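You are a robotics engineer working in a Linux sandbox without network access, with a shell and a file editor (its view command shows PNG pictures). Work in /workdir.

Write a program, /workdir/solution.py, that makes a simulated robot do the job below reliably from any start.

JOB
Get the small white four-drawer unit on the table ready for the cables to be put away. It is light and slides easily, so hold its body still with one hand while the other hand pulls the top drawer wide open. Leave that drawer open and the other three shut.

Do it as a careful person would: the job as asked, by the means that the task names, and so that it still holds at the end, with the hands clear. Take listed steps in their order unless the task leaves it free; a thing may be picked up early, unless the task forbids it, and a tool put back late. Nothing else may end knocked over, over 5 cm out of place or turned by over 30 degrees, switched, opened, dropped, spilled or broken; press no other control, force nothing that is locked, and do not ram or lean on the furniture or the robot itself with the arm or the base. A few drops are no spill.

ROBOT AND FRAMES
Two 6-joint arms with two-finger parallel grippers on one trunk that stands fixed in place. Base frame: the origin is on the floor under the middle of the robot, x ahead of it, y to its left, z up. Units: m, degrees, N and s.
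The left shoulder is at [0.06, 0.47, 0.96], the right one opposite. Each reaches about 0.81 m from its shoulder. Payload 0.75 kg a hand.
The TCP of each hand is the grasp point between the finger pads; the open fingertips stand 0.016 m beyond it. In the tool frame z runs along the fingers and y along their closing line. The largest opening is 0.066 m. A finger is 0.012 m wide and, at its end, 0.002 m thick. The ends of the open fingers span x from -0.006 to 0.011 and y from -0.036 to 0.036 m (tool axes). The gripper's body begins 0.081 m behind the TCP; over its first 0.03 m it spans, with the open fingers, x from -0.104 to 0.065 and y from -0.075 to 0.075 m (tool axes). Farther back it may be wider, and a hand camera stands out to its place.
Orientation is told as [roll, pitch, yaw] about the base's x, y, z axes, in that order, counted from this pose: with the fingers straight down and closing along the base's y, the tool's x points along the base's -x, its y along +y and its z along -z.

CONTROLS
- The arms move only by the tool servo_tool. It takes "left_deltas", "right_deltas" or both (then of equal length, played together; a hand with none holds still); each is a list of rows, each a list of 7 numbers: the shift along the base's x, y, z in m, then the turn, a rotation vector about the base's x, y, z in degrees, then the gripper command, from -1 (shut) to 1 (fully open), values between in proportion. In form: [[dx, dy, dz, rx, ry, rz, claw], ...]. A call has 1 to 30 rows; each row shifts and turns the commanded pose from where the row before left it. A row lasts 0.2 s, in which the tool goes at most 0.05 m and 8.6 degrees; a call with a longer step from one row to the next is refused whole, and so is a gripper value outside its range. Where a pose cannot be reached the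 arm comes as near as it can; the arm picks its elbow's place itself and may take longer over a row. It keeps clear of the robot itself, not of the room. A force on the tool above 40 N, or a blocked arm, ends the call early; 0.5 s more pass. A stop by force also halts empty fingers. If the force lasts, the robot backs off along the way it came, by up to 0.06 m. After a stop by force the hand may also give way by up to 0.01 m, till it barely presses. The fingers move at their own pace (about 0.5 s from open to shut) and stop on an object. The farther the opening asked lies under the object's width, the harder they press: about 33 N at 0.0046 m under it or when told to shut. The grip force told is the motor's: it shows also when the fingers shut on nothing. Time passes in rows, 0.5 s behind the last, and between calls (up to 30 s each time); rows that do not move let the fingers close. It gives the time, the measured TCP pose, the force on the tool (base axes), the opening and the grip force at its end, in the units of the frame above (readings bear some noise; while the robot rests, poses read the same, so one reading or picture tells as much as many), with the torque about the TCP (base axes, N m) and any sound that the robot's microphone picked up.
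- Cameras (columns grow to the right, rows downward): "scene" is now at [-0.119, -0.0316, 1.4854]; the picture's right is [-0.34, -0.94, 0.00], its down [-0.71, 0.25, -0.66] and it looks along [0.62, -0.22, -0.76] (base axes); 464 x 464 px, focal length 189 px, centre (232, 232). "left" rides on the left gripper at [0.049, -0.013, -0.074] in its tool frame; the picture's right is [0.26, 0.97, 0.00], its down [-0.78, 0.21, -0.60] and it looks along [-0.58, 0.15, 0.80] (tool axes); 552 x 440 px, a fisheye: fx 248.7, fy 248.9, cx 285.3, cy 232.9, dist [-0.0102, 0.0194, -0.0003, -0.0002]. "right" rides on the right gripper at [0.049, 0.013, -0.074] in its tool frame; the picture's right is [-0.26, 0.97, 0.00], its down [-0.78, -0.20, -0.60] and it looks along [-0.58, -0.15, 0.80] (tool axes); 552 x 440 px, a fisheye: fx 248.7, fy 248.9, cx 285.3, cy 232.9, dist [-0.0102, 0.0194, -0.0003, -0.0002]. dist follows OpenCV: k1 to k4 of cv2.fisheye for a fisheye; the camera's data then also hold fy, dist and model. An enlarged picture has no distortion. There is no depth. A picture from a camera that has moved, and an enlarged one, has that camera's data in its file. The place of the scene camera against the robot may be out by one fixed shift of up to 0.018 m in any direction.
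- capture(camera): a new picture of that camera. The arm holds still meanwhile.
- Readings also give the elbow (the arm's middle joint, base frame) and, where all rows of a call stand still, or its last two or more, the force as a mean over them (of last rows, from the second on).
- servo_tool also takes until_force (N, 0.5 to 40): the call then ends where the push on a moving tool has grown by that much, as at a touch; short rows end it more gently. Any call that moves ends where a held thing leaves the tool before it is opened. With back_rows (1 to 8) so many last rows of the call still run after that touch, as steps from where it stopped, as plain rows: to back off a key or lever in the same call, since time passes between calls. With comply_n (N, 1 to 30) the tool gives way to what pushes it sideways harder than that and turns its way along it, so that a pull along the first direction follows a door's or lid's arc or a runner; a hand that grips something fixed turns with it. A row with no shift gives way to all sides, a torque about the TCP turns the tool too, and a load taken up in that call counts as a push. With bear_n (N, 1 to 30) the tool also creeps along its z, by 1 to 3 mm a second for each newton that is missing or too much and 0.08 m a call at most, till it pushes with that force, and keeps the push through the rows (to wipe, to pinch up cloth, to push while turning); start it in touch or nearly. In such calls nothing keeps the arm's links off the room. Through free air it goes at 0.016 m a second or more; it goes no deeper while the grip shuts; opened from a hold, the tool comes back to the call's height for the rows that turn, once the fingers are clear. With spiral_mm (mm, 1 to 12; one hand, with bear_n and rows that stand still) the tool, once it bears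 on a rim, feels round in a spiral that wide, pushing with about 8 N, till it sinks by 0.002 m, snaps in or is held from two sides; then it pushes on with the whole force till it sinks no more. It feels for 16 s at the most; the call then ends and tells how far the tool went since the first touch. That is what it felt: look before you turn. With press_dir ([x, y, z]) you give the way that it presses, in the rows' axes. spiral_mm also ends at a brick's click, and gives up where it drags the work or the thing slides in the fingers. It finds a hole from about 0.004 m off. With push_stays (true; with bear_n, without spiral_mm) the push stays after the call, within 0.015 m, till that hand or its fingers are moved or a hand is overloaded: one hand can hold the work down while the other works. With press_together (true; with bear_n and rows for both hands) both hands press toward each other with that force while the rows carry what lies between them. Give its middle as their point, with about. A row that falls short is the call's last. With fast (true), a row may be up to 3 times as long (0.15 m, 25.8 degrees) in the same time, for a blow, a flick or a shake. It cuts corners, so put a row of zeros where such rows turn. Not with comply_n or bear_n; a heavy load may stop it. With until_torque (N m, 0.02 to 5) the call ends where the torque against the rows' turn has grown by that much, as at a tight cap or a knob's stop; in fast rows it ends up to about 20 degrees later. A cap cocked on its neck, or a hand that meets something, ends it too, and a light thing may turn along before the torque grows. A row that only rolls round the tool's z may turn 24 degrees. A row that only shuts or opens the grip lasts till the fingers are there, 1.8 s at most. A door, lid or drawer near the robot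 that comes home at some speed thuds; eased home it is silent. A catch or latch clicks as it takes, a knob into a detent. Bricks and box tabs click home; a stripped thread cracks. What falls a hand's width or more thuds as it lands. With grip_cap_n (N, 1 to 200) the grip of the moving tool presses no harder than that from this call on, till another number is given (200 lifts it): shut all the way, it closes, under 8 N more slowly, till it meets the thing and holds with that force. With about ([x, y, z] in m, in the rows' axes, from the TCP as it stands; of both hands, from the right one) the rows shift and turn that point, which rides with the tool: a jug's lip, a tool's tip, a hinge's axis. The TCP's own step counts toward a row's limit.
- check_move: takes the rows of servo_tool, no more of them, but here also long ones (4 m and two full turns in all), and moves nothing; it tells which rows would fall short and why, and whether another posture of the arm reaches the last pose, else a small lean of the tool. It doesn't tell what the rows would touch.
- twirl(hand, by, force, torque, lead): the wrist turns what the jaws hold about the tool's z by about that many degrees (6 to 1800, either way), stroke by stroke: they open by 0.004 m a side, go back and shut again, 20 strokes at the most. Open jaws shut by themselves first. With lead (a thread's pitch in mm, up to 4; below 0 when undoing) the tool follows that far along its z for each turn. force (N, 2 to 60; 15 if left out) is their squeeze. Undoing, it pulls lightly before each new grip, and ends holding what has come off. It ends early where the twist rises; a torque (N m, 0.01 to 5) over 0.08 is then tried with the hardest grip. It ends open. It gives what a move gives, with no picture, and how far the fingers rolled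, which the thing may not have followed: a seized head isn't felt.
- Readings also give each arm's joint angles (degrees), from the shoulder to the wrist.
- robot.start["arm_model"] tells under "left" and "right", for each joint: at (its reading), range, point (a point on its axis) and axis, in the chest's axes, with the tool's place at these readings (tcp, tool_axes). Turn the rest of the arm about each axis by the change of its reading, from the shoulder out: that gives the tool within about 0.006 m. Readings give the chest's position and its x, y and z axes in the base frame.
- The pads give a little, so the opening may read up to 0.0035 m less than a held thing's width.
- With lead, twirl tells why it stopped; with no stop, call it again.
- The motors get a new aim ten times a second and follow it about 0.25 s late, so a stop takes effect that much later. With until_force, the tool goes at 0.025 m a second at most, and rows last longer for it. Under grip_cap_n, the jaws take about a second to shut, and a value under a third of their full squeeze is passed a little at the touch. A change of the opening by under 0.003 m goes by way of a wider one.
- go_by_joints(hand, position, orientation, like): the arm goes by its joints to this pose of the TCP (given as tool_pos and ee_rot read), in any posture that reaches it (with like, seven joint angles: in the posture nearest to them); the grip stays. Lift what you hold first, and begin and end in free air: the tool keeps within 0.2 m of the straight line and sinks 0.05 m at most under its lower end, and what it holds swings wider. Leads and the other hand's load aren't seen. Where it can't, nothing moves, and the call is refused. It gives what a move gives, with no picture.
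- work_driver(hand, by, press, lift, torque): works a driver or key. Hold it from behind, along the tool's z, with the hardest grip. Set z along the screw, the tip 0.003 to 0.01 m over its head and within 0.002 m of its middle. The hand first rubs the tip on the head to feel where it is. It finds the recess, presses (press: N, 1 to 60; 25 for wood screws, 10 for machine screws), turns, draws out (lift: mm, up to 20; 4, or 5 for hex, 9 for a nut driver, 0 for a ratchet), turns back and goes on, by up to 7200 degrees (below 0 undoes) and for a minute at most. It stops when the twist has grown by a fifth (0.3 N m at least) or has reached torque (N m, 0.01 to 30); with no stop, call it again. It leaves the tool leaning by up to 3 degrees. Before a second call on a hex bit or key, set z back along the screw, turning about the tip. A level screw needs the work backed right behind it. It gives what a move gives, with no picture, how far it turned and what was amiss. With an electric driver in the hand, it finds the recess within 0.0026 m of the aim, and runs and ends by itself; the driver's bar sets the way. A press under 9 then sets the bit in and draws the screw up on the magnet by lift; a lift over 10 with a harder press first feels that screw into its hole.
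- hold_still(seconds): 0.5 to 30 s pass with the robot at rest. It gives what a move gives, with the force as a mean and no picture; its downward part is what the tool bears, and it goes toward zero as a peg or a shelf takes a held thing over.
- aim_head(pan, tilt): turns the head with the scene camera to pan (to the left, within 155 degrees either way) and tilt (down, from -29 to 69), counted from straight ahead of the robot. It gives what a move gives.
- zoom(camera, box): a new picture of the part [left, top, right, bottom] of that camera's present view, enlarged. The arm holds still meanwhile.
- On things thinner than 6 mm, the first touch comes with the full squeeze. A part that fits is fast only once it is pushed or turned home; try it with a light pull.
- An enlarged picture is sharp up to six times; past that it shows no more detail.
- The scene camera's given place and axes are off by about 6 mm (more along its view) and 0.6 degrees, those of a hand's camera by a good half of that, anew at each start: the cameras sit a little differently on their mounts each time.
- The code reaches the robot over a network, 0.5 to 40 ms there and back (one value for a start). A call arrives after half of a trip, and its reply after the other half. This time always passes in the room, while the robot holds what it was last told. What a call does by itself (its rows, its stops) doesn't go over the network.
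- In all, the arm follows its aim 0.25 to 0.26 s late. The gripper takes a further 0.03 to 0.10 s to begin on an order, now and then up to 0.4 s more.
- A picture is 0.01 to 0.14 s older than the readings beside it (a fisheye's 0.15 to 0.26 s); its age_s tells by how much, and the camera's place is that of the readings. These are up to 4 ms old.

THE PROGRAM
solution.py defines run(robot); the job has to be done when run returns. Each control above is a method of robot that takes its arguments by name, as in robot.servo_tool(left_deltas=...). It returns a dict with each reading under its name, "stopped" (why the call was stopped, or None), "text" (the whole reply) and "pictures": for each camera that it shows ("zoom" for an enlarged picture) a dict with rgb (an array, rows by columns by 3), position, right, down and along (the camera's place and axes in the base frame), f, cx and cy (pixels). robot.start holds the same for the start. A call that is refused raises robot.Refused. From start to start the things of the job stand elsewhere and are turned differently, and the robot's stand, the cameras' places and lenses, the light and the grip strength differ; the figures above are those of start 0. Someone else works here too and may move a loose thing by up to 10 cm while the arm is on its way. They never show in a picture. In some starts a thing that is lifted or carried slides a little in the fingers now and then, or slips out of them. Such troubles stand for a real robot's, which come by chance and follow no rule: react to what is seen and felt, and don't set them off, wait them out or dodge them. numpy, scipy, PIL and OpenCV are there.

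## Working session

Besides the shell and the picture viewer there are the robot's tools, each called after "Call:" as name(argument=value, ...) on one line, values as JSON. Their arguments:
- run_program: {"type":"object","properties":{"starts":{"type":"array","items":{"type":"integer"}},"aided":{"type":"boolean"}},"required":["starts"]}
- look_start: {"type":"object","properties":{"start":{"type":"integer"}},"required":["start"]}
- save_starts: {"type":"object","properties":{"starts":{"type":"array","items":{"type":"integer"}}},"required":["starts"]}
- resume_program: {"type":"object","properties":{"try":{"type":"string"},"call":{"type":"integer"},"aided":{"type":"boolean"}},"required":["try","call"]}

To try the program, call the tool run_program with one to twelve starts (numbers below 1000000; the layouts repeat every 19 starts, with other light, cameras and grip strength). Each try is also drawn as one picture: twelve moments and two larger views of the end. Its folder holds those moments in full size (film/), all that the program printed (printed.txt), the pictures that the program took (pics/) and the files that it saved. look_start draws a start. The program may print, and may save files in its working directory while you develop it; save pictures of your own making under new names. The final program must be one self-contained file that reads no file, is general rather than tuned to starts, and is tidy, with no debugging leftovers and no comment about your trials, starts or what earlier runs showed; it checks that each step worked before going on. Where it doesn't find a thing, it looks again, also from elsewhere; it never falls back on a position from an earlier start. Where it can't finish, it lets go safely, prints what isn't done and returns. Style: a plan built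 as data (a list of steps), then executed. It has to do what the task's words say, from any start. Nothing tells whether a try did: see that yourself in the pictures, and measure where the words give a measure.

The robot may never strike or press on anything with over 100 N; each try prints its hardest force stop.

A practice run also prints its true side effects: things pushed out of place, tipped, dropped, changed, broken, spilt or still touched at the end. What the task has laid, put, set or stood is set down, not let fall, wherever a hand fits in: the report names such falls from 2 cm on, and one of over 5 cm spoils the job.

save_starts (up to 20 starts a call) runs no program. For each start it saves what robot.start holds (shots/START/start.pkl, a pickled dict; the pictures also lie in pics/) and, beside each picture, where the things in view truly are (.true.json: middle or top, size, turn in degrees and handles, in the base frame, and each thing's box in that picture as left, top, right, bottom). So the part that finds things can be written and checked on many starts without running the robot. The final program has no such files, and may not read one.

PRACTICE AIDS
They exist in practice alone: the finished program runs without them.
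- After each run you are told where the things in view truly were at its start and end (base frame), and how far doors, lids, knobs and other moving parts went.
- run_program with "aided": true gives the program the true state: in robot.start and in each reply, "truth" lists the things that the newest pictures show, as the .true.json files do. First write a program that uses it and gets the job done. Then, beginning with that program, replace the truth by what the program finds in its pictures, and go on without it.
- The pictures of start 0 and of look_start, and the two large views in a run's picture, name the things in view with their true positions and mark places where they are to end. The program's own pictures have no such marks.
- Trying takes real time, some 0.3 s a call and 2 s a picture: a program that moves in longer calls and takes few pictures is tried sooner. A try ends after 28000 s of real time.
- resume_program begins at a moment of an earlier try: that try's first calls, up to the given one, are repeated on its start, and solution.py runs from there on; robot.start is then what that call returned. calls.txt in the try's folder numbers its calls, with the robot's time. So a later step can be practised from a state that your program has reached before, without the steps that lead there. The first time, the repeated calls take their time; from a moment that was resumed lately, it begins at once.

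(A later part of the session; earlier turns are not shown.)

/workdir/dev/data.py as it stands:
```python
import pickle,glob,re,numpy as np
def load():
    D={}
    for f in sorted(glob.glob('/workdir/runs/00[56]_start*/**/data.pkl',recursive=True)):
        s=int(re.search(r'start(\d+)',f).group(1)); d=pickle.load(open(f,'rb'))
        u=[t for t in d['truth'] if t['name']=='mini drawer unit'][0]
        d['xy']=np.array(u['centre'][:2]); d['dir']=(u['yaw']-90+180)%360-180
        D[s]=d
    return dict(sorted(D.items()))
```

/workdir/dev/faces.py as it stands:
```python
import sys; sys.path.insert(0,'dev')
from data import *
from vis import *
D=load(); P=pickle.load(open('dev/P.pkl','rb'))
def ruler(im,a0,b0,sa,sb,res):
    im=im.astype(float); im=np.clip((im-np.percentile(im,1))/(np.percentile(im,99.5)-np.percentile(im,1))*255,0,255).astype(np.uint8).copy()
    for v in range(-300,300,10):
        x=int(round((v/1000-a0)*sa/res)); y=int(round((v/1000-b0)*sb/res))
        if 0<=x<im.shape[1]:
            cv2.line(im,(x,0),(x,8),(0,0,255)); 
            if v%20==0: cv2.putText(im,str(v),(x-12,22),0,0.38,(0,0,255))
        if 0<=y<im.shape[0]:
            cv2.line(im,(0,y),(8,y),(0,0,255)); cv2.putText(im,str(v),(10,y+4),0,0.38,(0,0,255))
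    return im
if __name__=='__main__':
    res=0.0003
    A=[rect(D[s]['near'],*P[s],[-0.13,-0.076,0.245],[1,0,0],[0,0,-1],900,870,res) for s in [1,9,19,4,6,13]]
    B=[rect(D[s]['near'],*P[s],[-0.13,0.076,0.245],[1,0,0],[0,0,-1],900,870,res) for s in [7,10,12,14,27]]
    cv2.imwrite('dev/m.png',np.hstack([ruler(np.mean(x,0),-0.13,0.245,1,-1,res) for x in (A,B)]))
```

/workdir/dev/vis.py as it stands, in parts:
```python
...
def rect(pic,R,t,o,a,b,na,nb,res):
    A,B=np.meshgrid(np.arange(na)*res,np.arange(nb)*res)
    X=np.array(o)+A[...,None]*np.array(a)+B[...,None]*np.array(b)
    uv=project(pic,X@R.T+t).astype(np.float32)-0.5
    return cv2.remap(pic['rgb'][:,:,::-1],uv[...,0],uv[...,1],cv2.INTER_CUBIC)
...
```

View /workdir/dev/m.png

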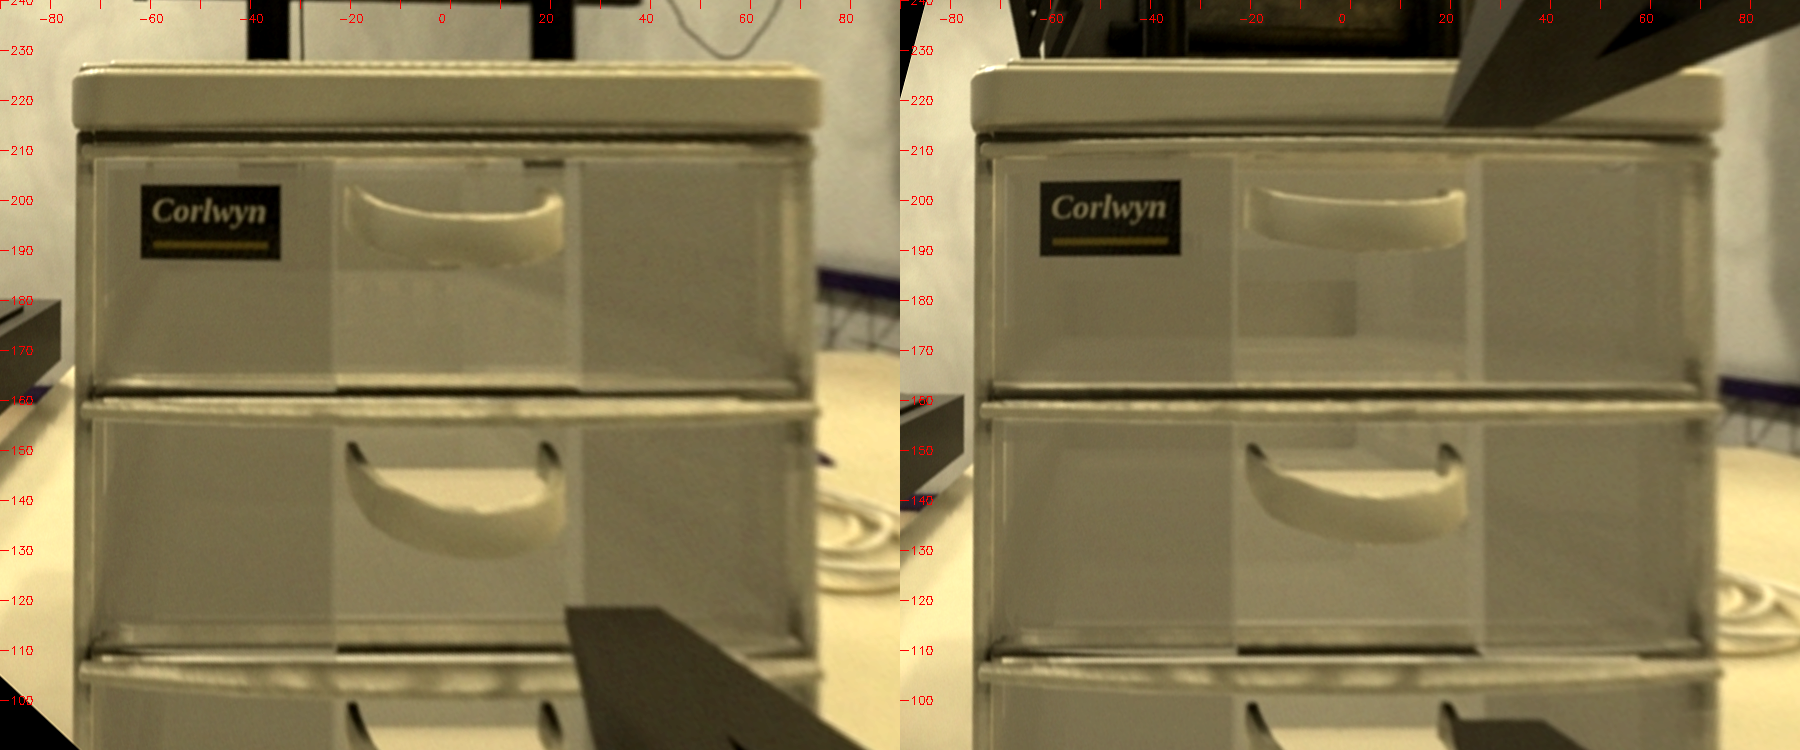

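```bash
cd /workdir; mkdir -p src; cat > src/10_geom.py <<'E'
import cv2
import numpy as np
from scipy import ndimage
from scipy.spatial.transform import Rotation

UP = np.array([0.0, 0.0, 1.0])
FINGERS_DOWN = np.diag([-1.0, 1.0, -1.0])


# ---------------------------------------------------------------- geometry

def normed(v):
    return np.asarray(v, float) / np.linalg.norm(v, axis=-1, keepdims=True)


def turn(rotvec):
    """The rotation matrix of a rotation vector in degrees."""
    return Rotation.from_rotvec(np.radians(rotvec)).as_matrix()


def turn_between(old, new):
    """The rotation vector, in degrees, that takes one orientation to another."""
    return np.degrees(Rotation.from_matrix(new @ old.T).as_rotvec())


class Pose:
    """A frame: its origin and its axes (as columns)."""

    def __init__(self, origin, axes):
        self.origin, self.axes = np.asarray(origin, float), np.asarray(axes, float)

    def to_base(self, points):
        return np.asarray(points) @ self.axes.T + self.origin

    def from_base(self, points):
        return (np.asarray(points) - self.origin) @ self.axes

    def moved(self, shift=(0, 0, 0), rotvec=(0, 0, 0), about=None):
        about = self.origin if about is None else about
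        rotation = turn(rotvec)
        return Pose(about + rotation @ (self.origin - about) + shift, rotation @ self.axes)
E
cat > src/20_model.py <<'E'


# ---------------------------------------------------------------- the drawer unit's shape
# The unit's frame: origin on the table under its middle, x out of its front, z up.

TABLE_Z = 0.75
HALF_DEPTH, HALF_WIDTH, HEIGHT = 0.107, 0.076, 0.2255
PITCH = 0.0525                               # from one drawer to the next
HANDLE = np.array([0.125, 0.0, 0.194])       # the tip of the top drawer's handle
LABEL = np.array([0.111, -0.0482, 0.196])    # the middle of the dark label on the top drawer
LABEL_HALF = np.array([0.0014, 0.0139, 0.0073])
EDGE, DARK_LINE, BRIGHT_LINE, INTO_DARK = range(4)


class Lines:
    """Short straight pieces of lines on the unit, each with its look and its face's normal."""

    def __init__(self, lines, piece=0.025):
        rows = []
        for start, end, kind, normal in lines:
            cuts = np.linspace(start, end, 1 + max(1, round(np.linalg.norm(np.subtract(end, start)) / piece)))
            rows += [(a, b, kind, normal) for a, b in zip(cuts, cuts[1:])]
        self.start, self.end, self.kind, self.normal = (np.array(c) for c in zip(*rows))
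        self.middle = (self.start + self.end) / 2


def top_lines():
    lines = []
    for s in (-1, 1):
        lines += [([-0.1, s * HALF_WIDTH, HEIGHT], [0.1, s * HALF_WIDTH, HEIGHT], EDGE, UP),
                  ([s * HALF_DEPTH, -0.07, HEIGHT], [s * HALF_DEPTH, 0.07, HEIGHT], EDGE, UP),
                  ([-0.095, s * 0.0675, 0.228], [0.095, s * 0.0675, 0.228], DARK_LINE, [0, -s, 0.4]),
                  ([s * 0.0985, -0.065, 0.228], [s * 0.0985, 0.065, 0.228], DARK_LINE, [-s, 0, 0.4])]
    return lines


def wall_lines():
    lines = []
    for s in (-1, 1):
        y, side = s * 0.075, [0, s, 0]
        lines += [([-0.08, y, 0.177 - k * PITCH], [0.08, y, 0.177 - k * PITCH], BRIGHT_LINE, side)
                  for k in range(4)]
        lines += [([-0.1, y, 0.2145], [0.1, y, 0.2145], EDGE, side)]
        for e in (-1, 1):
            lines += [([e * 0.086, y, 0.03], [e * 0.086, y, 0.21], EDGE, side),
                      ([e * 0.105, y, 0.03], [e * 0.105, y, 0.21], EDGE, [e, s, 0])]
    return lines


def label_lines():
    x, y, z = LABEL_HALF
    corners = LABEL + np.array([[-x, -y, z], [x, y, z], [x, y, -z], [-x, -y, -z], [-x, -y, z]])
    return [(a, b, INTO_DARK, [1, -0.1, 0]) for a, b in zip(corners, corners[1:])]


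def gap_lines():
    """The dark gaps over the drawers' bowed lips."""
    ys = np.linspace(-0.068, 0.068, 7)
    bow = [np.array([0.1075 - 0.0 * y * y, y, 0.2135]) for y in ys]
    return [(a - k * PITCH * UP, b - k * PITCH * UP, DARK_LINE, [1, 0, 0])
            for k in range(2) for a, b in zip(bow, bow[1:])]


def front_outline():
    lines = [([0.107, -0.066, 0.2265], [0.107, 0.066, 0.2265], EDGE, [1, 0, 0])]
    for s in (-1, 1):
        lines += [([0.104, s * 0.075, 0.06], [0.104, s * 0.075, 0.21], EDGE, [1, 0, 0])]
    return lines


def handle_lines():
    angles = np.radians(np.linspace(-70, 70, 6))
    rim = np.c_[0.104 + 0.021 * np.cos(angles), 0.02 * np.sin(angles), 0.2025 - 0.0045 * np.cos(angles)]
    return [(a - k * PITCH * UP, b - k * PITCH * UP, EDGE, UP) for k in range(4) for a, b in zip(rim, rim[1:])]


TOP = Lines(top_lines(), piece=0.006)
BODY = Lines(top_lines() + wall_lines())
FRONT_MARKS = Lines(handle_lines() + label_lines(), piece=0.01)
FRONT_COARSE = Lines(label_lines() + gap_lines(), piece=0.015)
FRONT = Lines(label_lines() + gap_lines() + front_outline(), piece=0.015)
E
cat > src/30_vision.py <<'E'


# ---------------------------------------------------------------- seeing

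class View:
    """One picture, in log brightness, with its camera."""

    def __init__(self, picture):
        self.picture = picture
        self.camera = Pose(picture["position"], np.array([picture[k] for k in ("right", "down", "along")]).T)
        self.grey = cv2.GaussianBlur(np.log(picture["rgb"].mean(axis=2, dtype=np.float32) + 8), (0, 0), 0.6)

    def pixels(self, points):
        pic, p = self.picture, self.camera.from_base(points)
        if pic.get("model") == "fisheye":
            radius = np.hypot(p[..., 0], p[..., 1]) + 1e-9
            angle = np.arctan2(radius, p[..., 2])
            scale = angle * np.polyval([*pic["dist"][::-1], 1.0], angle ** 2) / radius
        else:
            scale = 1 / np.maximum(p[..., 2], 1e-3)
        return p[..., :2] * scale[..., None] * [pic["f"], pic.get("fy", pic["f"])] + [pic["cx"], pic["cy"]]

    def sample(self, points):
        uv = self.pixels(points) - 0.5
        return ndimage.map_coordinates(self.grey, [uv[..., 1], uv[..., 0]], order=1, mode="nearest")

    def shows(self, lines, unit):
        """Which pieces face the camera, lie in the picture and aren't behind the unit's body."""
        rays = unit.from_base(self.camera.origin) - lines.middle
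        facing = (normed(rays) * normed(lines.normal)).sum(axis=1) > 0.12
        along = lines.middle[:, None] + normed(rays)[:, None] * np.linspace(0, 0.2, 40)[:, None]
        inside = np.abs(along - UP * HEIGHT / 2) < [HALF_DEPTH - 0.003, HALF_WIDTH - 0.002, HEIGHT / 2 - 0.001]
        uv = self.pixels(unit.to_base(lines.middle))
        framed = ((uv > 5) & (uv < np.array(self.grey.shape[::-1]) - 5)).all(axis=1)
        return facing & framed & ~inside.all(axis=2).any(axis=1)

    def measure(self, lines, unit, reach):
        """Looks up to `reach` to both sides of each piece for what it should look like.

        Gives the directions looked along, the offsets of the best matches and their strengths.
        """
        step = 0.0004
        start, end = unit.to_base(lines.start), unit.to_base(lines.end)
        across = normed(np.cross(end - start, self.camera.origin - (start + end) / 2))
        margin = 12
        offsets = np.arange(-round(reach / step) - margin, round(reach / step) + margin + 1) * step
        points = np.linspace(start, end, 14, axis=1)[:, 1:-1, None] + across[:, None, None] * offsets[:, None]
        profile = self.sample(points).mean(axis=1)
        slope = ndimage.gaussian_filter1d(profile, 2.0, order=1) * 5
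        dip = ndimage.gaussian_filter1d(profile, 7.0) - ndimage.gaussian_filter1d(profile, 2.0)
        response = np.choose(lines.kind[:, None], [np.abs(slope), 2 * dip, -2 * dip, -slope])
        response, offsets = response[:, margin:-margin], offsets[margin:-margin]
        peaks = response == ndimage.maximum_filter1d(response, 3)
        peaks[:, [0, -1]] = False
        best = np.argmax(peaks * response * (1 - 0.6 * (offsets / reach) ** 2), axis=1)
        return across, offsets[best], (peaks * response)[np.arange(len(best)), best]

    def fit(self, lines, unit, reaches, sigmas, hidden=None, contrast=0.04):
        """Moves the unit's pose till the lines lie on the picture's.

        `sigmas` tell how freely it shifts (m) and turns (degrees), by base axes. Gives the pose
        and the share of the visible pieces that were found in their places.
        """
        pivot = unit.to_base(lines.middle.mean(axis=0))
        sigmas, total, guess = np.array(sigmas), np.zeros(6), unit
        for reach in reaches:
            seen = self.shows(lines, unit)
            if hidden:
                seen &= ~hidden(unit.to_base(lines.middle))
            across, offset, strength = self.measure(lines, unit, reach)
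            arm = unit.to_base(lines.middle) - pivot - total[:3]
            jacobian = np.c_[across, np.radians(np.cross(arm, across))]
            trust = seen * np.clip(strength / (2 * contrast), 0, 1)
            change = np.zeros(6)
            for spread in reach * np.array([1, 0.6, 0.4, 0.25, 0.25]):
                weight = trust / (1 + ((offset - jacobian @ change) / spread) ** 2) ** 2 / 0.001 ** 2
                change = np.linalg.solve(jacobian.T * weight @ jacobian + np.diag(sigmas ** -2.0),
                                         jacobian.T * weight @ offset - total / sigmas ** 2)
            total += change
            unit = guess.moved(total[:3], total[3:], pivot)
        found = seen & (strength > contrast) & (np.abs(offset - jacobian @ change) < 0.0015)
        return unit, found.sum() / max(seen.sum(), 20)


def top_candidates(view, count=10):
    """Poses at which the picture, flattened at the height of the unit's top, shows such a rectangle."""
    cell, corner = 0.002, np.array([0.05, -0.6, TABLE_Z + HEIGHT])
    ys, xs = np.mgrid[0:600, 0:450] * cell
    flat = cv2.GaussianBlur(view.sample(corner + np.dstack([xs, ys, 0 * xs])), (0, 0), 0.6)
    dy, dx = np.gradient(flat)
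    size = np.hypot(dx, dy) + 1e-6
    doubled = (dx + 1j * dy) ** 2 / size / (size + 0.015)
    fields = [cv2.GaussianBlur(f.astype(np.float32), (0, 0), 1.2) for f in (doubled.real, doubled.imag)]
    headings = np.arange(0, 180, 2.0)
    scores = []
    for heading in headings:
        axes = turn(UP * heading)
        col, row = (np.round(TOP.middle @ axes.T / cell).astype(int) + 70).T[:2]
        run = (TOP.end - TOP.start) @ axes.T
        wanted = -np.exp(2j * np.arctan2(run[:, 1], run[:, 0]))
        score = 0
        for field, part in zip(fields, (wanted.real, wanted.imag)):
            kernel = np.zeros((141, 141), np.float32)
            np.add.at(kernel, (row, col), part)
            score = score + cv2.filter2D(field, -1, kernel, borderType=cv2.BORDER_CONSTANT)
        scores.append(score)
    best, heading = np.max(scores, axis=0), headings[np.argmax(scores, axis=0)]
    rows, cols = np.nonzero(best == ndimage.maximum_filter(best, 7))
    order = np.argsort(-best[rows, cols])[:count]
    return [Pose([corner[0] + c * cell, corner[1] + r * cell, TABLE_Z], turn(UP * heading[r, c]))
            for r, c in zip(rows[order], cols[order])]


def fit_body(view, guess, hidden=None):
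    return view.fit(BODY, guess, [0.008, 0.006, 0.004, 0.003, 0.003], [0.02, 0.02, 0.01, 0.5, 0.5, 5], hidden)


def front_evidence(view, unit):
    """Above 0 where the handles and the label show in their places, below 0 where they fail to."""
    _, _, strength = view.measure(FRONT_MARKS, unit, 0.002)
    return float((np.minimum(strength, 0.2) - 0.1)[view.shows(FRONT_MARKS, unit)].sum())
E
cat > dev/tv.py <<'E'
import sys,time; sys.path.insert(0,'dev')
for f in ['10_geom','20_model','30_vision']: exec(open(f'src/{f}.py').read())
from data import *
np.set_printoptions(precision=1,suppress=True,linewidth=200)
def draw(view,lines,unit,sc=2):
    im=cv2.resize(np.clip(view.picture['rgb'][:,:,::-1]*1.4,0,255).astype(np.uint8),None,fx=sc,fy=sc,interpolation=cv2.INTER_CUBIC)
    seen=view.shows(lines,unit); _,o,st=view.measure(lines,unit,0.003)
    for a,b,s,oo,ss in zip(view.pixels(unit.to_base(lines.start)),view.pixels(unit.to_base(lines.end)),seen,o,st):
        if s: cv2.line(im,tuple(((a*0.8+b*0.2)*sc*16-8).astype(int)),tuple(((a*0.2+b*0.8)*sc*16-8).astype(int)),(0,255,0) if abs(oo)<0.0015 and ss>0.04 else (0,0,255),1,cv2.LINE_AA,4)
    return im
def head(u): return np.degrees(np.arctan2(u.axes[1,0],u.axes[0,0]))
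if __name__=='__main__':
    D=load(); F={}
    for s,d in D.items():
        t=time.time(); v=View(d['wide']); C=top_candidates(v); t1=time.time()-t
        R=[fit_body(v,c) for c in C]; q=np.array([r[1] for r in R]); i=q.argmax(); u=R[i][0]
        other=max([r[1] for r in R if np.linalg.norm(r[0].origin-u.origin)>0.012]+[0])
        vn=View(d['near']); u2,q2=fit_body(vn,u)
        if abs((head(u2)-d['dir']+180)%360-180)>90: u2=u2.moved(rotvec=u2.axes[:,2]*180)
        F[s]=u2
        print(s,'rank',i,'q %.2f other %.2f near %.2f'%(q[i],other,q2),(u2.origin-np.r_[d['xy'],.75])*1000,'dyaw %.1f'%((head(u2)-d['dir']+180)%360-180),'ev %.2f %.2f'%(front_evidence(vn,u2),front_evidence(vn,u2.moved(rotvec=u2.axes[:,2]*180))),'t %.1f %.1f'%(t1,time.time()-t))
    pickle.dump({s:(u.origin,u.axes) for s,u in F.items()},open('dev/F.pkl','wb'))
    cv2.imwrite('dev/m.png',np.vstack([np.hstack([draw(View(D[s]['near']),BODY,F[s],1.4) for s in r]) for r in ([1,4,5],[16,17,9])]))
E
python3 dev/tv.py
```

```text
0 rank 1 q 0.78 other 0.42 near 0.80 [-4.2 -0.7 10.8] dyaw 0.3 ev -0.20 -1.71 t 4.6 5.8
1 rank 0 q 0.60 other 0.37 near 0.80 [-15.7 -14.3  -0.6] dyaw -0.1 ev -0.09 -0.57 t 4.8 6.8
2 rank 0 q 0.68 other 0.44 near 0.70 [-14.2  -3.7   2.9] dyaw 0.8 ev -1.24 0.00 t 5.3 7.2
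3 rank 0 q 0.68 other 0.48 near 0.78 [-35.2  -7.   18.9] dyaw -0.6 ev -1.89 0.00 t 4.5 6.0
4 rank 0 q 0.67 other 0.63 near 0.70 [-7.7 -5.9  2.5] dyaw 0.8 ev 0.00 -2.02 t 5.1 6.8
5 rank 2 q 0.53 other 0.34 near 0.72 [-20.2  -3.9  16.1] dyaw -0.9 ev 0.33 0.00 t 5.2 7.3
6 rank 0 q 0.54 other 0.52 near 0.64 [-0.7  9.2  6.3] dyaw -0.7 ev 0.10 -1.91 t 6.6 8.6
7 rank 0 q 0.75 other 0.62 near 0.76 [-17.7  23.2  13.4] dyaw 0.3 ev -0.27 -1.19 t 5.6 7.4
8 rank 1 q 0.67 other 0.48 near 0.75 [1.6 7.7 2.9] dyaw 0.8 ev -0.01 -1.77 t 5.0 6.2
9 rank 2 q 0.68 other 0.40 near 0.69 [-13.    8.1  19.8] dyaw -0.3 ev -0.02 -1.24 t 4.7 6.3
10 rank 0 q 0.75 other 0.39 near 0.75 [-16.9  -6.5  16.6] dyaw 0.6 ev -0.08 -0.77 t 4.4 5.8
11 rank 0 q 0.73 other 0.35 near 0.72 [-1.6 -2.5  2.4] dyaw 0.4 ev -0.15 0.00 t 3.7 5.4
12 rank 0 q 0.76 other 0.50 near 0.81 [-25.1   1.1  15.5] dyaw 0.2 ev -0.29 -1.81 t 4.2 5.3
13 rank 0 q 0.71 other 0.41 near 0.78 [-1.9  0.8  3.2] dyaw 0.1 ev 1.66 0.05 t 4.1 5.4
14 rank 0 q 0.62 other 0.40 near 0.68 [-10.8 -17.3   4.5] dyaw -0.9 ev 0.35 -0.96 t 4.4 6.1
15 rank 0 q 0.70 other 0.68 near 0.79 [-21.1   1.9   4.6] dyaw 0.8 ev 0.25 0.00 t 4.8 6.7
16 rank 0 q 0.79 other 0.40 near 0.89 [-16.2   7.9  -2.9] dyaw 0.1 ev 0.45 0.00 t 5.1 6.9
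17 rank 0 q 0.76 other 0.48 near 0.77 [-3.8 -8.   3.4] dyaw -0.1 ev 0.66 -0.19 t 4.9 6.5
18 rank 0 q 0.83 other 0.52 near 0.73 [  4.9 -10.5  -0.5] dyaw 0.3 ev -0.09 0.00 t 4.7 6.6
19 rank 0 q 0.76 other 0.55 near 0.75 [-16.9  11.   14. ] dyaw 0.0 ev -0.15 -1.70 t 5.2 7.0
27 rank 3 q 0.62 other 0.36 near 0.74 [-15.3   3.   12.7] dyaw 0.1 ev -0.20 -1.81 t 4.9 6.0
```

View /workdir/dev/m.png

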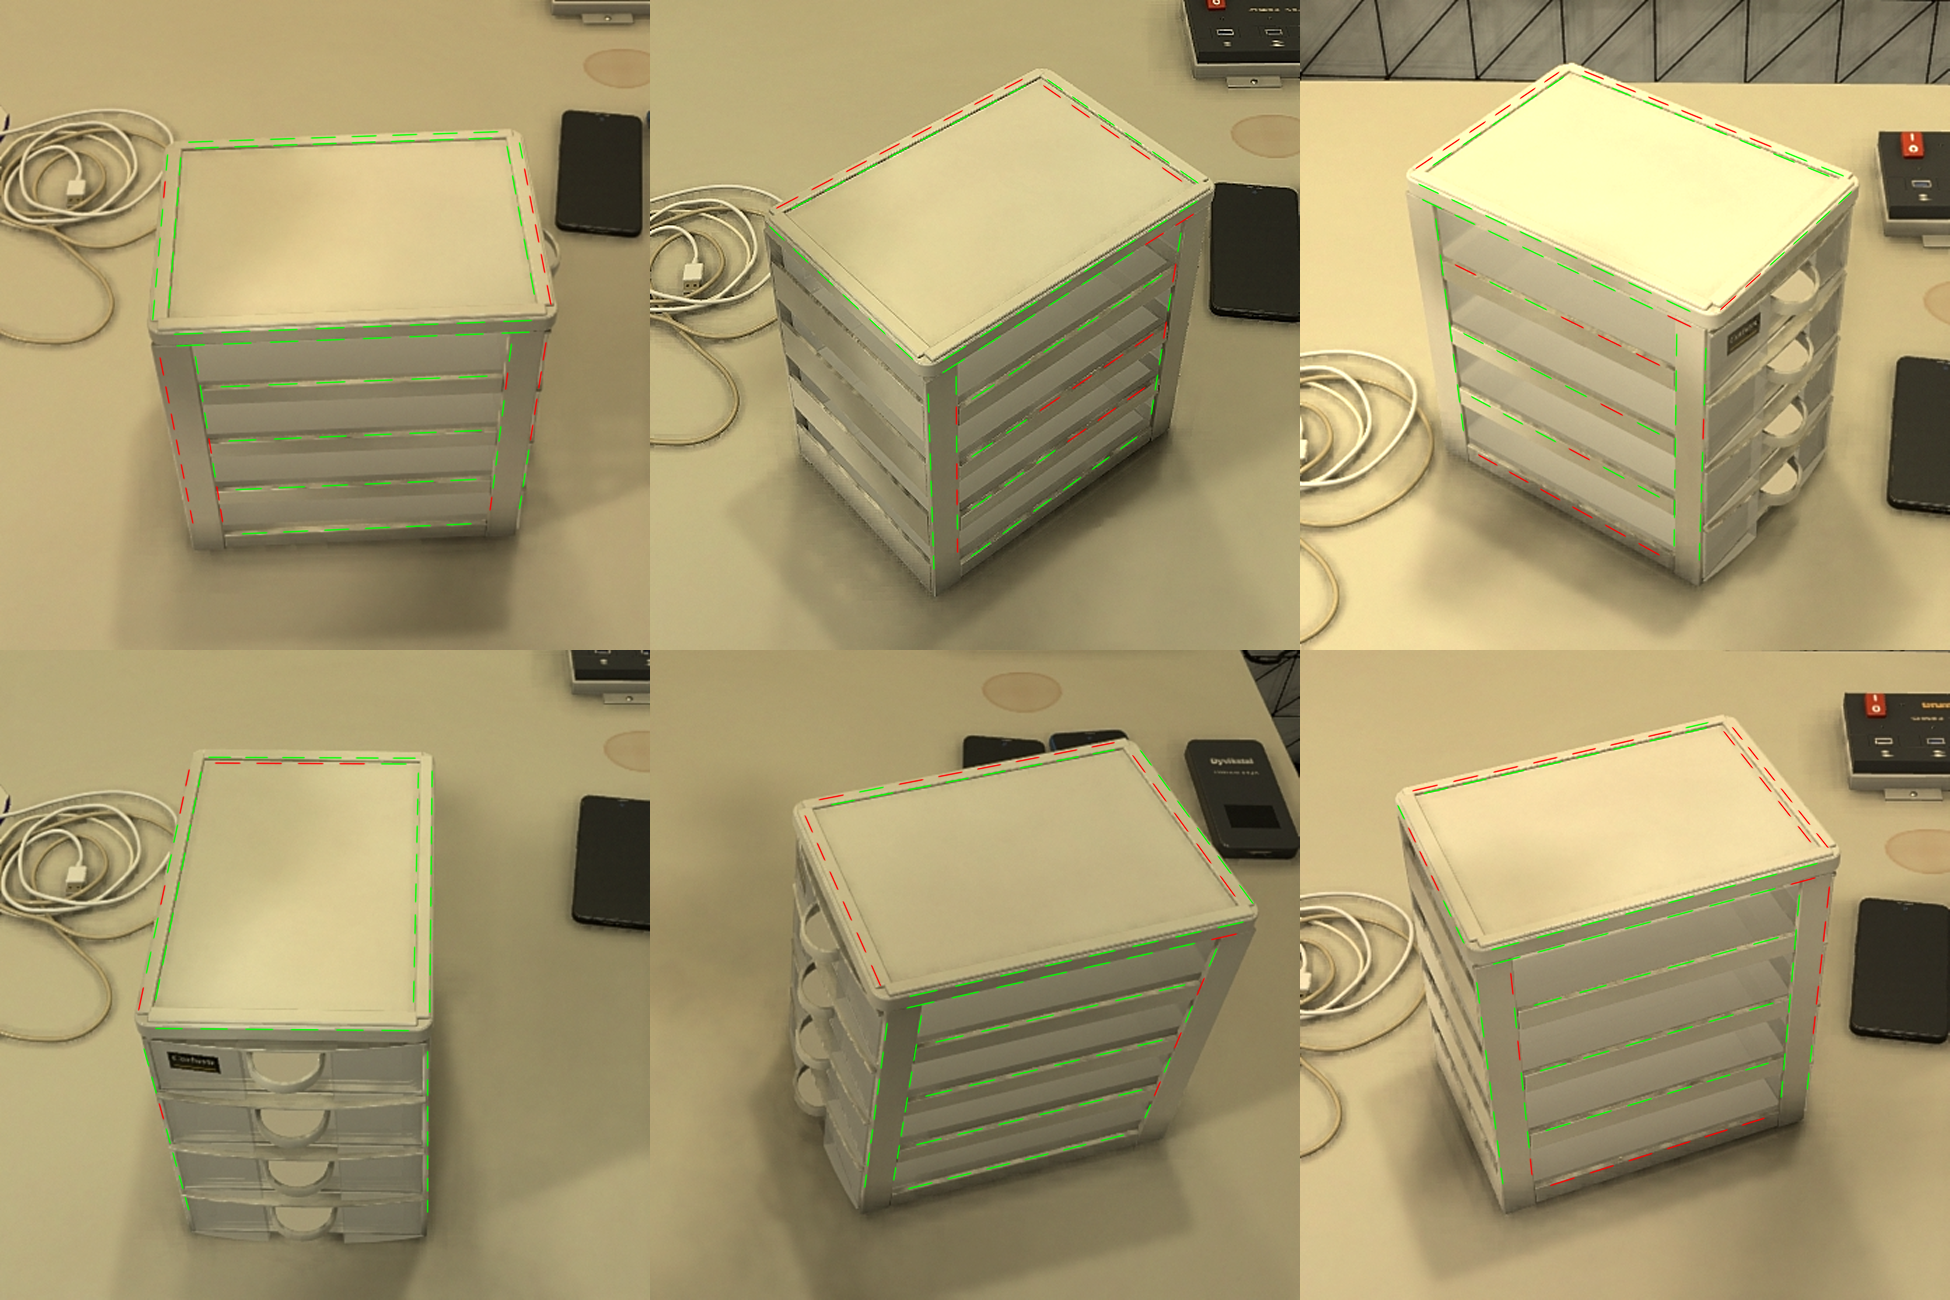

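```bash
cd /workdir; cat > dev/cal.py <<'E'
import sys; sys.path.insert(0,'dev')
from tv import *
from scipy.optimize import least_squares
D=load(); F={s:Pose(*v) for s,v in pickle.load(open('dev/F.pkl','rb')).items()}
names='ox oy oz fx fy fz gx gy gz rz ry cz pxf pxb py cx cy'.split()
m=np.array([107,76,225.5,105,74,229,98.5,67.5,227.5,177,75,214.5,86,86,75,105,75.])
def lines(m):
    d=dict(zip(names,m/1000)); L=[];tag=[]
    def add(t,*l): L.append(l); tag.append(t)
    for s in (-1,1):
        add('near_long',[-.1,s*d['oy'],d['oz']],[.1,s*d['oy'],d['oz']],EDGE,[0,s,0])
        add('near_short',[s*d['ox'],-.068,d['oz']],[s*d['ox'],.068,d['oz']],EDGE,[s,0,0])
        add('far_long',[-.1,s*d['fy'],.229],[.1,s*d['fy'],.229],EDGE,[0,-s,0.2])
        add('far_short',[s*d['fx'],-.068,.229],[s*d['fx'],.068,.229],EDGE,[-s,0,0.2])
        add('g_long',[-.095,s*d['gy'],.2275],[.095,s*d['gy'],.2275],DARK_LINE,[0,-s,0.4])
        add('g_short',[s*d['gx'],-.065,.2275],[s*d['gx'],.065,.2275],DARK_LINE,[-s,0,0.4])
        for k in range(4): add('rail%d'%k,[-.08,s*d['ry'],d['rz']-k*PITCH],[.08,s*d['ry'],d['rz']-k*PITCH],BRIGHT_LINE,[0,s,0])
        add('caplow',[-.1,s*d['oy'],d['cz']],[.1,s*d['oy'],d['cz']],EDGE,[0,s,0])
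        for e,px in ((1,'pxf'),(-1,'pxb')):
            add('post%d'%e,[e*d[px],s*d['py'],.03],[e*d[px],s*d['py'],.21],EDGE,[0,s,0])
            add('corner%d'%e,[e*d['cx'],s*d['cy'],.03],[e*d['cx'],s*d['cy'],.21],EDGE,[0,s,0])
            add('cornerE%d'%e,[e*d['cx'],s*d['cy'],.03],[e*d['cx'],s*d['cy'],.21],EDGE,[e,0,0])
    n=[max(1,round(np.linalg.norm(np.subtract(l[1],l[0]))/0.025)) for l in L]
    return Lines(L),np.repeat(tag,n)
V={s:View(D[s]['near']) for s in D}; S=list(D); m0=m.copy()
for it in range(10):
    L,tag=lines(m); J=np.array([(lines(m+np.eye(len(m))[i])[0].middle-L.middle) for i in range(len(m))])
    A=[];b=[];st={}
    for i,s in enumerate(S):
        u=F[s]; ac,o,g=V[s].measure(L,u,0.005 if it<5 else 0.003); seen=V[s].shows(L,u)
        piv=u.to_base([0,0,.2]); arm=u.to_base(L.middle)-piv
        w=np.sqrt(seen*np.clip(g/0.08,0,1))/(1+(o/0.002)**2)/0.001
        M=np.zeros((len(o),len(m)+6*len(S))); M[:,:len(m)]=np.einsum('pnk,nk->np',J@u.axes.T,ac)
        M[:,len(m)+6*i:len(m)+6*i+6]=np.c_[ac,np.radians(np.cross(arm,ac))]
        A.append(M*w[:,None]); b.append(o*w)
        tr=Pose(np.r_[D[s]['xy'],.75],turn(UP*D[s]['dir'])); e=np.r_[tr.to_base([0,0,.2])-piv,turn_between(u.axes,tr.axes)]; sg=np.array([.01,.01,.01,.4,.4,.5])
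        M=np.zeros((6,M.shape[1])); M[:,len(m)+6*i:len(m)+6*i+6]=np.diag(1/sg); A.append(M); b.append(e/sg)
        for t,oo,gg,ss in zip(tag,o,g,seen):
            if ss: st.setdefault(t,[]).append((oo,gg))
    M=np.zeros((len(m),M.shape[1])); M[:,:len(m)]=np.eye(len(m))/3; A.append(M); b.append((m0-m)/3)
    x=np.linalg.lstsq(np.vstack(A),np.concatenate(b),rcond=None)[0]; m=m+x[:len(m)]
    for i,s in enumerate(S):
        c=x[len(m)+6*i:][:6]; F[s]=F[s].moved(c[:3],c[3:],F[s].to_base([0,0,.2]))
print(dict(zip(names,m.round(1).tolist())))
for t,v in st.items():
    v=np.array(v); print(t,len(v),'abs off %.2f'%(np.median(np.abs(v[:,0]))*1000),'str %.3f'%np.median(v[:,1]),'ok %.2f'%np.mean((np.abs(v[:,0])<.0015)&(v[:,1]>.04)))
E=np.array([F[s].origin-np.r_[D[s]['xy'],.75] for s in S])*1000; print(E.mean(0),E.std(0)); print('along unit x',np.mean([e@F[s].axes for e,s in zip(E,S)],0))
pickle.dump({s:(u.origin,u.axes) for s,u in F.items()},open('dev/F2.pkl','wb'))
from faces import ruler,rect
ims=[]
for ss,z in (([16,18,3,2,11,15,5,13,17],.197),):
    A=[rect(D[s]['near'],F[s].axes,F[s].origin,[0.16,-0.1,z],[0,1,0],[-1,0,0],670,330,0.0003) for s in ss]
    ims.append(ruler(np.mean(A,0),-0.1,0.16,1,-1,0.0003))
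A=[rect(D[s]['near'],F[s].axes,F[s].origin,[0.112,-0.1,0.245],[0,1,0],[0,0,-1],670,330,0.0003) for s in [16,18,3,2,11,15]]
ims.append(ruler(np.mean(A,0),-0.1,0.245,1,-1,0.0003))
cv2.imwrite('dev/m.png',np.hstack(ims))
E
python3 dev/cal.py
```

```text
{'ox': 110.7, 'oy': 75.6, 'oz': 223.4, 'fx': 109.4, 'fy': 76.4, 'fz': 229.0, 'gx': 100.2, 'gy': 69.0, 'gz': 227.5, 'rz': 174.1, 'ry': 74.5, 'cz': 214.1, 'pxf': 87.0, 'pxb': 88.3, 'py': 75.6, 'cx': 108.4, 'cy': 75.5}
near_long 144 abs off 0.40 str 0.237 ok 0.98
g_short 150 abs off 0.40 str 0.182 ok 0.89
rail0 108 abs off 1.20 str 0.202 ok 0.52
rail1 108 abs off 2.00 str 0.141 ok 0.32
rail2 108 abs off 2.00 str 0.145 ok 0.29
rail3 108 abs off 1.20 str 0.225 ok 0.65
caplow 144 abs off 0.40 str 0.116 ok 0.75
post1 126 abs off 0.40 str 0.152 ok 0.83
corner1 126 abs off 0.40 str 0.174 ok 0.86
post-1 126 abs off 0.40 str 0.119 ok 0.90
corner-1 126 abs off 0.80 str 0.170 ok 0.80
far_long 184 abs off 0.40 str 0.163 ok 0.93
far_short 133 abs off 0.80 str 0.164 ok 0.80
g_long 192 abs off 0.40 str 0.314 ok 0.94
cornerE1 126 abs off 0.40 str 0.175 ok 0.72
near_short 60 abs off 0.40 str 0.222 ok 0.92
cornerE-1 42 abs off 0.40 str 0.197 ok 0.93
[-3.8 -0.4 -0.6] [9.  9.3 6.8]
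along unit x [ 1.3  3.  -0.7]
```

View /workdir/dev/m.png

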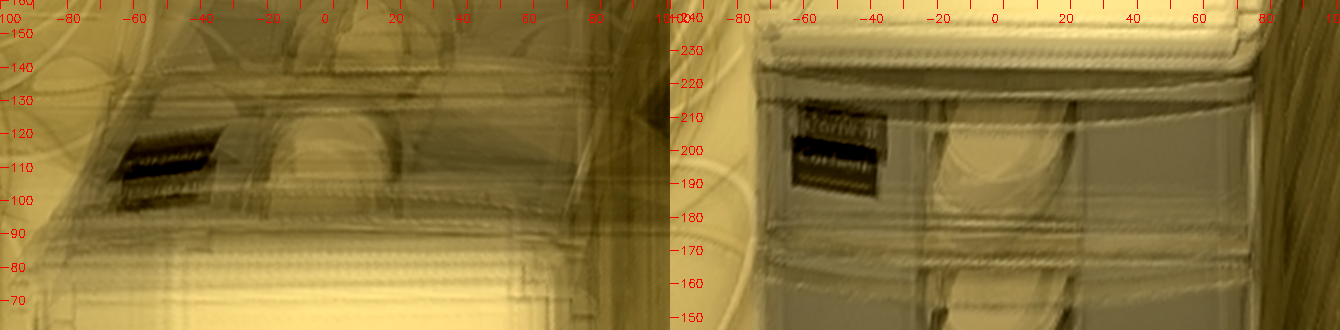

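```bash
cd /workdir; python3 - <<'E'
s=open('src/20_model.py').read()
a=s.index('TABLE_Z'); 
s=s[:a]+'''TABLE_Z = 0.75
HALF_DEPTH, HALF_WIDTH, HEIGHT = 0.110, 0.076, 0.229
PITCH = 0.0525                               # from one drawer to the next
TRAVEL = 0.15                                # of a drawer, from shut to its stop
HANDLE = np.array([0.128, 0.0, 0.194])       # the tip of the top drawer's handle
LABEL = np.array([0.114, -0.0482, 0.196])    # the middle of the dark label on the top drawer
LABEL_HALF = np.array([0.0014, 0.0139, 0.0073])
EDGE, DARK_LINE, SHADED_EDGE = range(3)


def line(start, end, kind, normal, darker=(0, 0, 0)):
    """A line on the unit, seen from the side of `normal`; a shaded edge is darker toward `darker`."""
    return start, end, kind, normal, darker


class Lines:
    """Lines cut into short pieces, as arrays."""

    def __init__(self, lines, piece):
        rows = []
        for start, end, *look in lines:
            cuts = np.linspace(start, end, 1 + max(1, round(np.linalg.norm(np.subtract(end, start)) / piece)))
            rows += [(a, b, *look) for a, b in zip(cuts, cuts[1:])]
        self.start, self.end, self.kind, self.normal, self.darker = (np.array(c) for c in zip(*rows))
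        self.middle = (self.start + self.end) / 2


def rectangle(x, y, z):
    """The four sides of a level rectangle, without its corners, each with its outward direction."""
    for s in (-1, 1):
        yield [0.007 - x, s * y, z], [x - 0.007, s * y, z], np.array([0, s, 0])
        yield [s * x, 0.007 - y, z], [s * x, y - 0.007, z], np.array([s, 0, 0])


def rim_lines():
    """The far outline of the top and the shadow inside its rim."""
    return ([line(a, b, EDGE, 0.2 * UP - out) for a, b, out in rectangle(0.1094, 0.0764, HEIGHT)]
            + [line(a, b, DARK_LINE, 0.4 * UP - out) for a, b, out in rectangle(0.1002, 0.069, 0.2275)])


def wall_lines():
    """The cap, the posts and the rails."""
    lines = [line(a, b, SHADED_EDGE, out, out - UP) for a, b, out in rectangle(0.1107, 0.0756, 0.2234)]
    for s in (-1, 1):
        y, out = s * 0.0756, [0, s, 0]
        lines += [line([-0.1, y, 0.214], [0.1, y, 0.214], EDGE, out)]
        lines += [line([-0.08, y, z], [0.08, y, z], SHADED_EDGE, out, -UP) for z in 0.171 - PITCH * np.arange(4)]
        for e in (-1, 1):
            lines += [line([e * 0.0877, y, 0.03], [e * 0.0877, y, 0.21], EDGE, out),
                      line([e * 0.1084, y, 0.03], [e * 0.1084, y, 0.21], EDGE, [e, s, 0])]
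    return lines


def label_lines():
    corners = LABEL + LABEL_HALF * [[-1, -1, 1], [1, 1, 1], [1, 1, -1], [-1, -1, -1], [-1, -1, 1]]
    return [line(a, b, SHADED_EDGE, [1, -0.1, 0], LABEL - (a + b) / 2) for a, b in zip(corners, corners[1:])]


def gap_lines():
    """The dark gaps over the upper drawers."""
    return [line([0.1105, -0.068, z], [0.1105, 0.068, z], DARK_LINE, [1, 0, 0]) for z in 0.2135 - PITCH * np.arange(2)]


def front_outline():
    return ([line([0.11, -0.066, 0.2265], [0.11, 0.066, 0.2265], EDGE, [1, 0, 0])]
            + [line([0.107, y, 0.06], [0.107, y, 0.21], EDGE, [1, 0, 0]) for y in (-0.075, 0.075)])


def handle_lines():
    angles = np.radians(np.linspace(-70, 70, 6))
    rim = np.c_[0.107 + 0.021 * np.cos(angles), 0.02 * np.sin(angles), 0.2025 - 0.0045 * np.cos(angles)]
    return [line(a - k * PITCH * UP, b - k * PITCH * UP, EDGE, UP) for k in range(4) for a, b in zip(rim, rim[1:])]


TOP = Lines(rim_lines(), 0.006)
BODY = Lines(rim_lines() + wall_lines(), 0.025)
FRONT_MARKS = Lines(handle_lines() + label_lines(), 0.01)
FRONT_COARSE = Lines(label_lines() + gap_lines(), 0.015)
FRONT = Lines(label_lines() + gap_lines() + front_outline(), 0.015)
'''
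open('src/20_model.py','w').write(s)
s=open('src/30_vision.py').read()
s=s.replace("""        margin = 12
""","""        across[(across * (lines.darker @ unit.axes.T)).sum(axis=1) < 0] *= -1
        margin = 12
""").replace("[np.abs(slope), 2 * dip, -2 * dip, -slope]","[np.abs(slope), 2 * dip, -slope]")
s=s.replace("[HALF_DEPTH - 0.003, HALF_WIDTH - 0.002, HEIGHT / 2 - 0.001]","[HALF_DEPTH - 0.004, HALF_WIDTH - 0.002, HEIGHT / 2 - 0.004]")
open('src/30_vision.py','w').write(s)
s=open('dev/tv.py').read()
s=s.replace("np.linalg.norm(r[0].origin-u.origin)>0.012","np.linalg.norm(v.pixels(r[0].to_base(UP*.2))-v.pixels(u.to_base(UP*.2)))>2")
s+='''
    st={}
    for s,u in F.items():
        v=View(D[s]['near']); ac,o,g=v.measure(BODY,u,0.004); seen=v.shows(BODY,u)
        for i in np.nonzero(seen)[0]:
            dr=np.abs(normed(BODY.end[i]-BODY.start[i])); key=(int(BODY.kind[i]),)+tuple(np.round(np.abs(BODY.middle[i])*(1-dr),4).tolist())
            st.setdefault(key,[]).append((o[i]*np.sign(ac[i]@(u.axes@(UP if dr[2]<.5 else BODY.middle[i]*[1,0,0]))),g[i]))
    for t,v in st.items():
        v=np.array(v); print(t,len(v),'off %.2f'%(np.median(v[:,0])*1000),'str %.3f'%np.median(v[:,1]),'ok %.2f'%np.mean((np.abs(v[:,0])<.0015)&(v[:,1]>.04)))
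'''
open('dev/tv.py','w').write(s)
E
python3 dev/tv.py
```

```text
0 rank 0 q 0.89 other 0.38 near 0.96 [ 3.3 -3.4  1. ] dyaw -0.1 ev -0.25 -1.71 t 5.1 7.2
1 rank 0 q 0.53 other 0.24 near 0.66 [  2.8 -18.3 -27.9] dyaw 0.0 ev -0.05 -1.47 t 4.4 6.5
2 rank 0 q 0.59 other 0.39 near 0.70 [ 12.3  -9.1 -16.5] dyaw -2.0 ev 0.69 0.00 t 4.9 6.4
3 rank 0 q 0.79 other 0.34 near 0.83 [-24.5  -6.8  11.1] dyaw -0.7 ev -1.60 0.00 t 4.8 6.8
4 rank 0 q 0.80 other 0.50 near 0.84 [ 2.6 -9.6 -4.3] dyaw 0.3 ev 0.00 -1.25 t 5.0 7.4
5 rank 0 q 0.61 other 0.38 near 0.65 [ 0.8 -3.4  3.2] dyaw -0.6 ev 2.37 0.00 t 5.1 7.2
6 rank 0 q 0.88 other 0.60 near 0.96 [ 5.2 10.1  4.4] dyaw -0.8 ev -0.04 -1.77 t 4.5 6.0
7 rank 0 q 0.73 other 0.55 near 0.72 [-3.2 26.1 -2.1] dyaw 0.7 ev -0.27 -1.77 t 4.5 6.7
8 rank 1 q 0.85 other 0.35 near 0.87 [10.5  8.9 -5.5] dyaw 1.0 ev -0.05 -1.77 t 4.5 5.9
9 rank 0 q 0.84 other 0.36 near 0.91 [ 1.7  7.9 10.7] dyaw -0.2 ev -0.29 -1.46 t 4.8 7.0
10 rank 0 q 0.81 other 0.40 near 0.86 [-8.1 -8.3  3. ] dyaw 0.6 ev -0.11 -0.66 t 4.5 5.9
11 rank 0 q 0.63 other 0.33 near 0.82 [-8.  -2.7  5.3] dyaw 0.1 ev -0.46 0.00 t 4.7 6.7
12 rank 0 q 0.86 other 0.48 near 0.87 [-17.7   1.4   4.3] dyaw 0.2 ev -0.28 -1.84 t 4.5 6.4
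13 rank 0 q 0.68 other 0.30 near 0.80 [  7.8  -2.2 -10. ] dyaw 0.3 ev 1.49 -0.15 t 5.2 7.2
14 rank 0 q 0.73 other 0.52 near 0.69 [  6.2 -15.5  -7.3] dyaw -0.4 ev 0.47 -0.99 t 4.7 6.8
15 rank 0 q 0.67 other 0.56 near 0.71 [-13.6   0.3  -7.7] dyaw -0.2 ev 1.09 0.00 t 5.1 7.3
16 rank 0 q 0.78 other 0.30 near 0.97 [-7.8  8.7 -9.8] dyaw 0.1 ev 2.05 0.00 t 5.3 7.6
17 rank 0 q 0.85 other 0.34 near 0.89 [ 3.  -7.1 -5.8] dyaw 0.9 ev 1.21 -0.13 t 5.7 8.1
18 rank 0 q 0.77 other 0.57 near 0.88 [ 17.7 -10.5  -8.1] dyaw 0.4 ev -0.01 0.00 t 5.7 8.0
19 rank 0 q 0.95 other 0.33 near 0.92 [-8.7  7.9  2.7] dyaw -0.2 ev -0.23 -1.85 t 5.5 7.7
27 rank 0 q 0.75 other 0.26 near 0.86 [-6.   3.6  3.8] dyaw 0.0 ev -0.18 -1.80 t 6.0 8.2
(0, 0.0, 0.0764, 0.229) 184 off 0.00 str 0.173 ok 0.94
(0, 0.1094, 0.0, 0.229) 160 off 0.40 str 0.163 ok 0.81
(1, 0.1002, 0.0, 0.2275) 151 off 0.40 str 0.187 ok 0.87
(1, 0.0, 0.069, 0.2275) 168 off 0.00 str 0.293 ok 0.83
(2, 0.0, 0.0756, 0.2234) 144 off 0.00 str 0.225 ok 0.88
(0, 0.0, 0.0756, 0.214) 144 off 0.00 str 0.114 ok 0.73
(2, 0.0, 0.0756, 0.171) 108 off 0.80 str 0.158 ok 0.93
(2, 0.0, 0.0756, 0.1185) 108 off 0.00 str 0.082 ok 0.73
(2, 0.0, 0.0756, 0.066) 108 off -0.40 str 0.081 ok 0.71
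(2, 0.0, 0.0756, 0.0135) 108 off 0.00 str 0.242 ok 0.88
(0, 0.0877, 0.0756, 0.0) 252 off 0.00 str 0.139 ok 0.69
(0, 0.1084, 0.0756, 0.0) 232 off 0.00 str 0.171 ok 0.73
(2, 0.1107, 0.0, 0.2234) 60 off -0.40 str 0.281 ok 0.73
```

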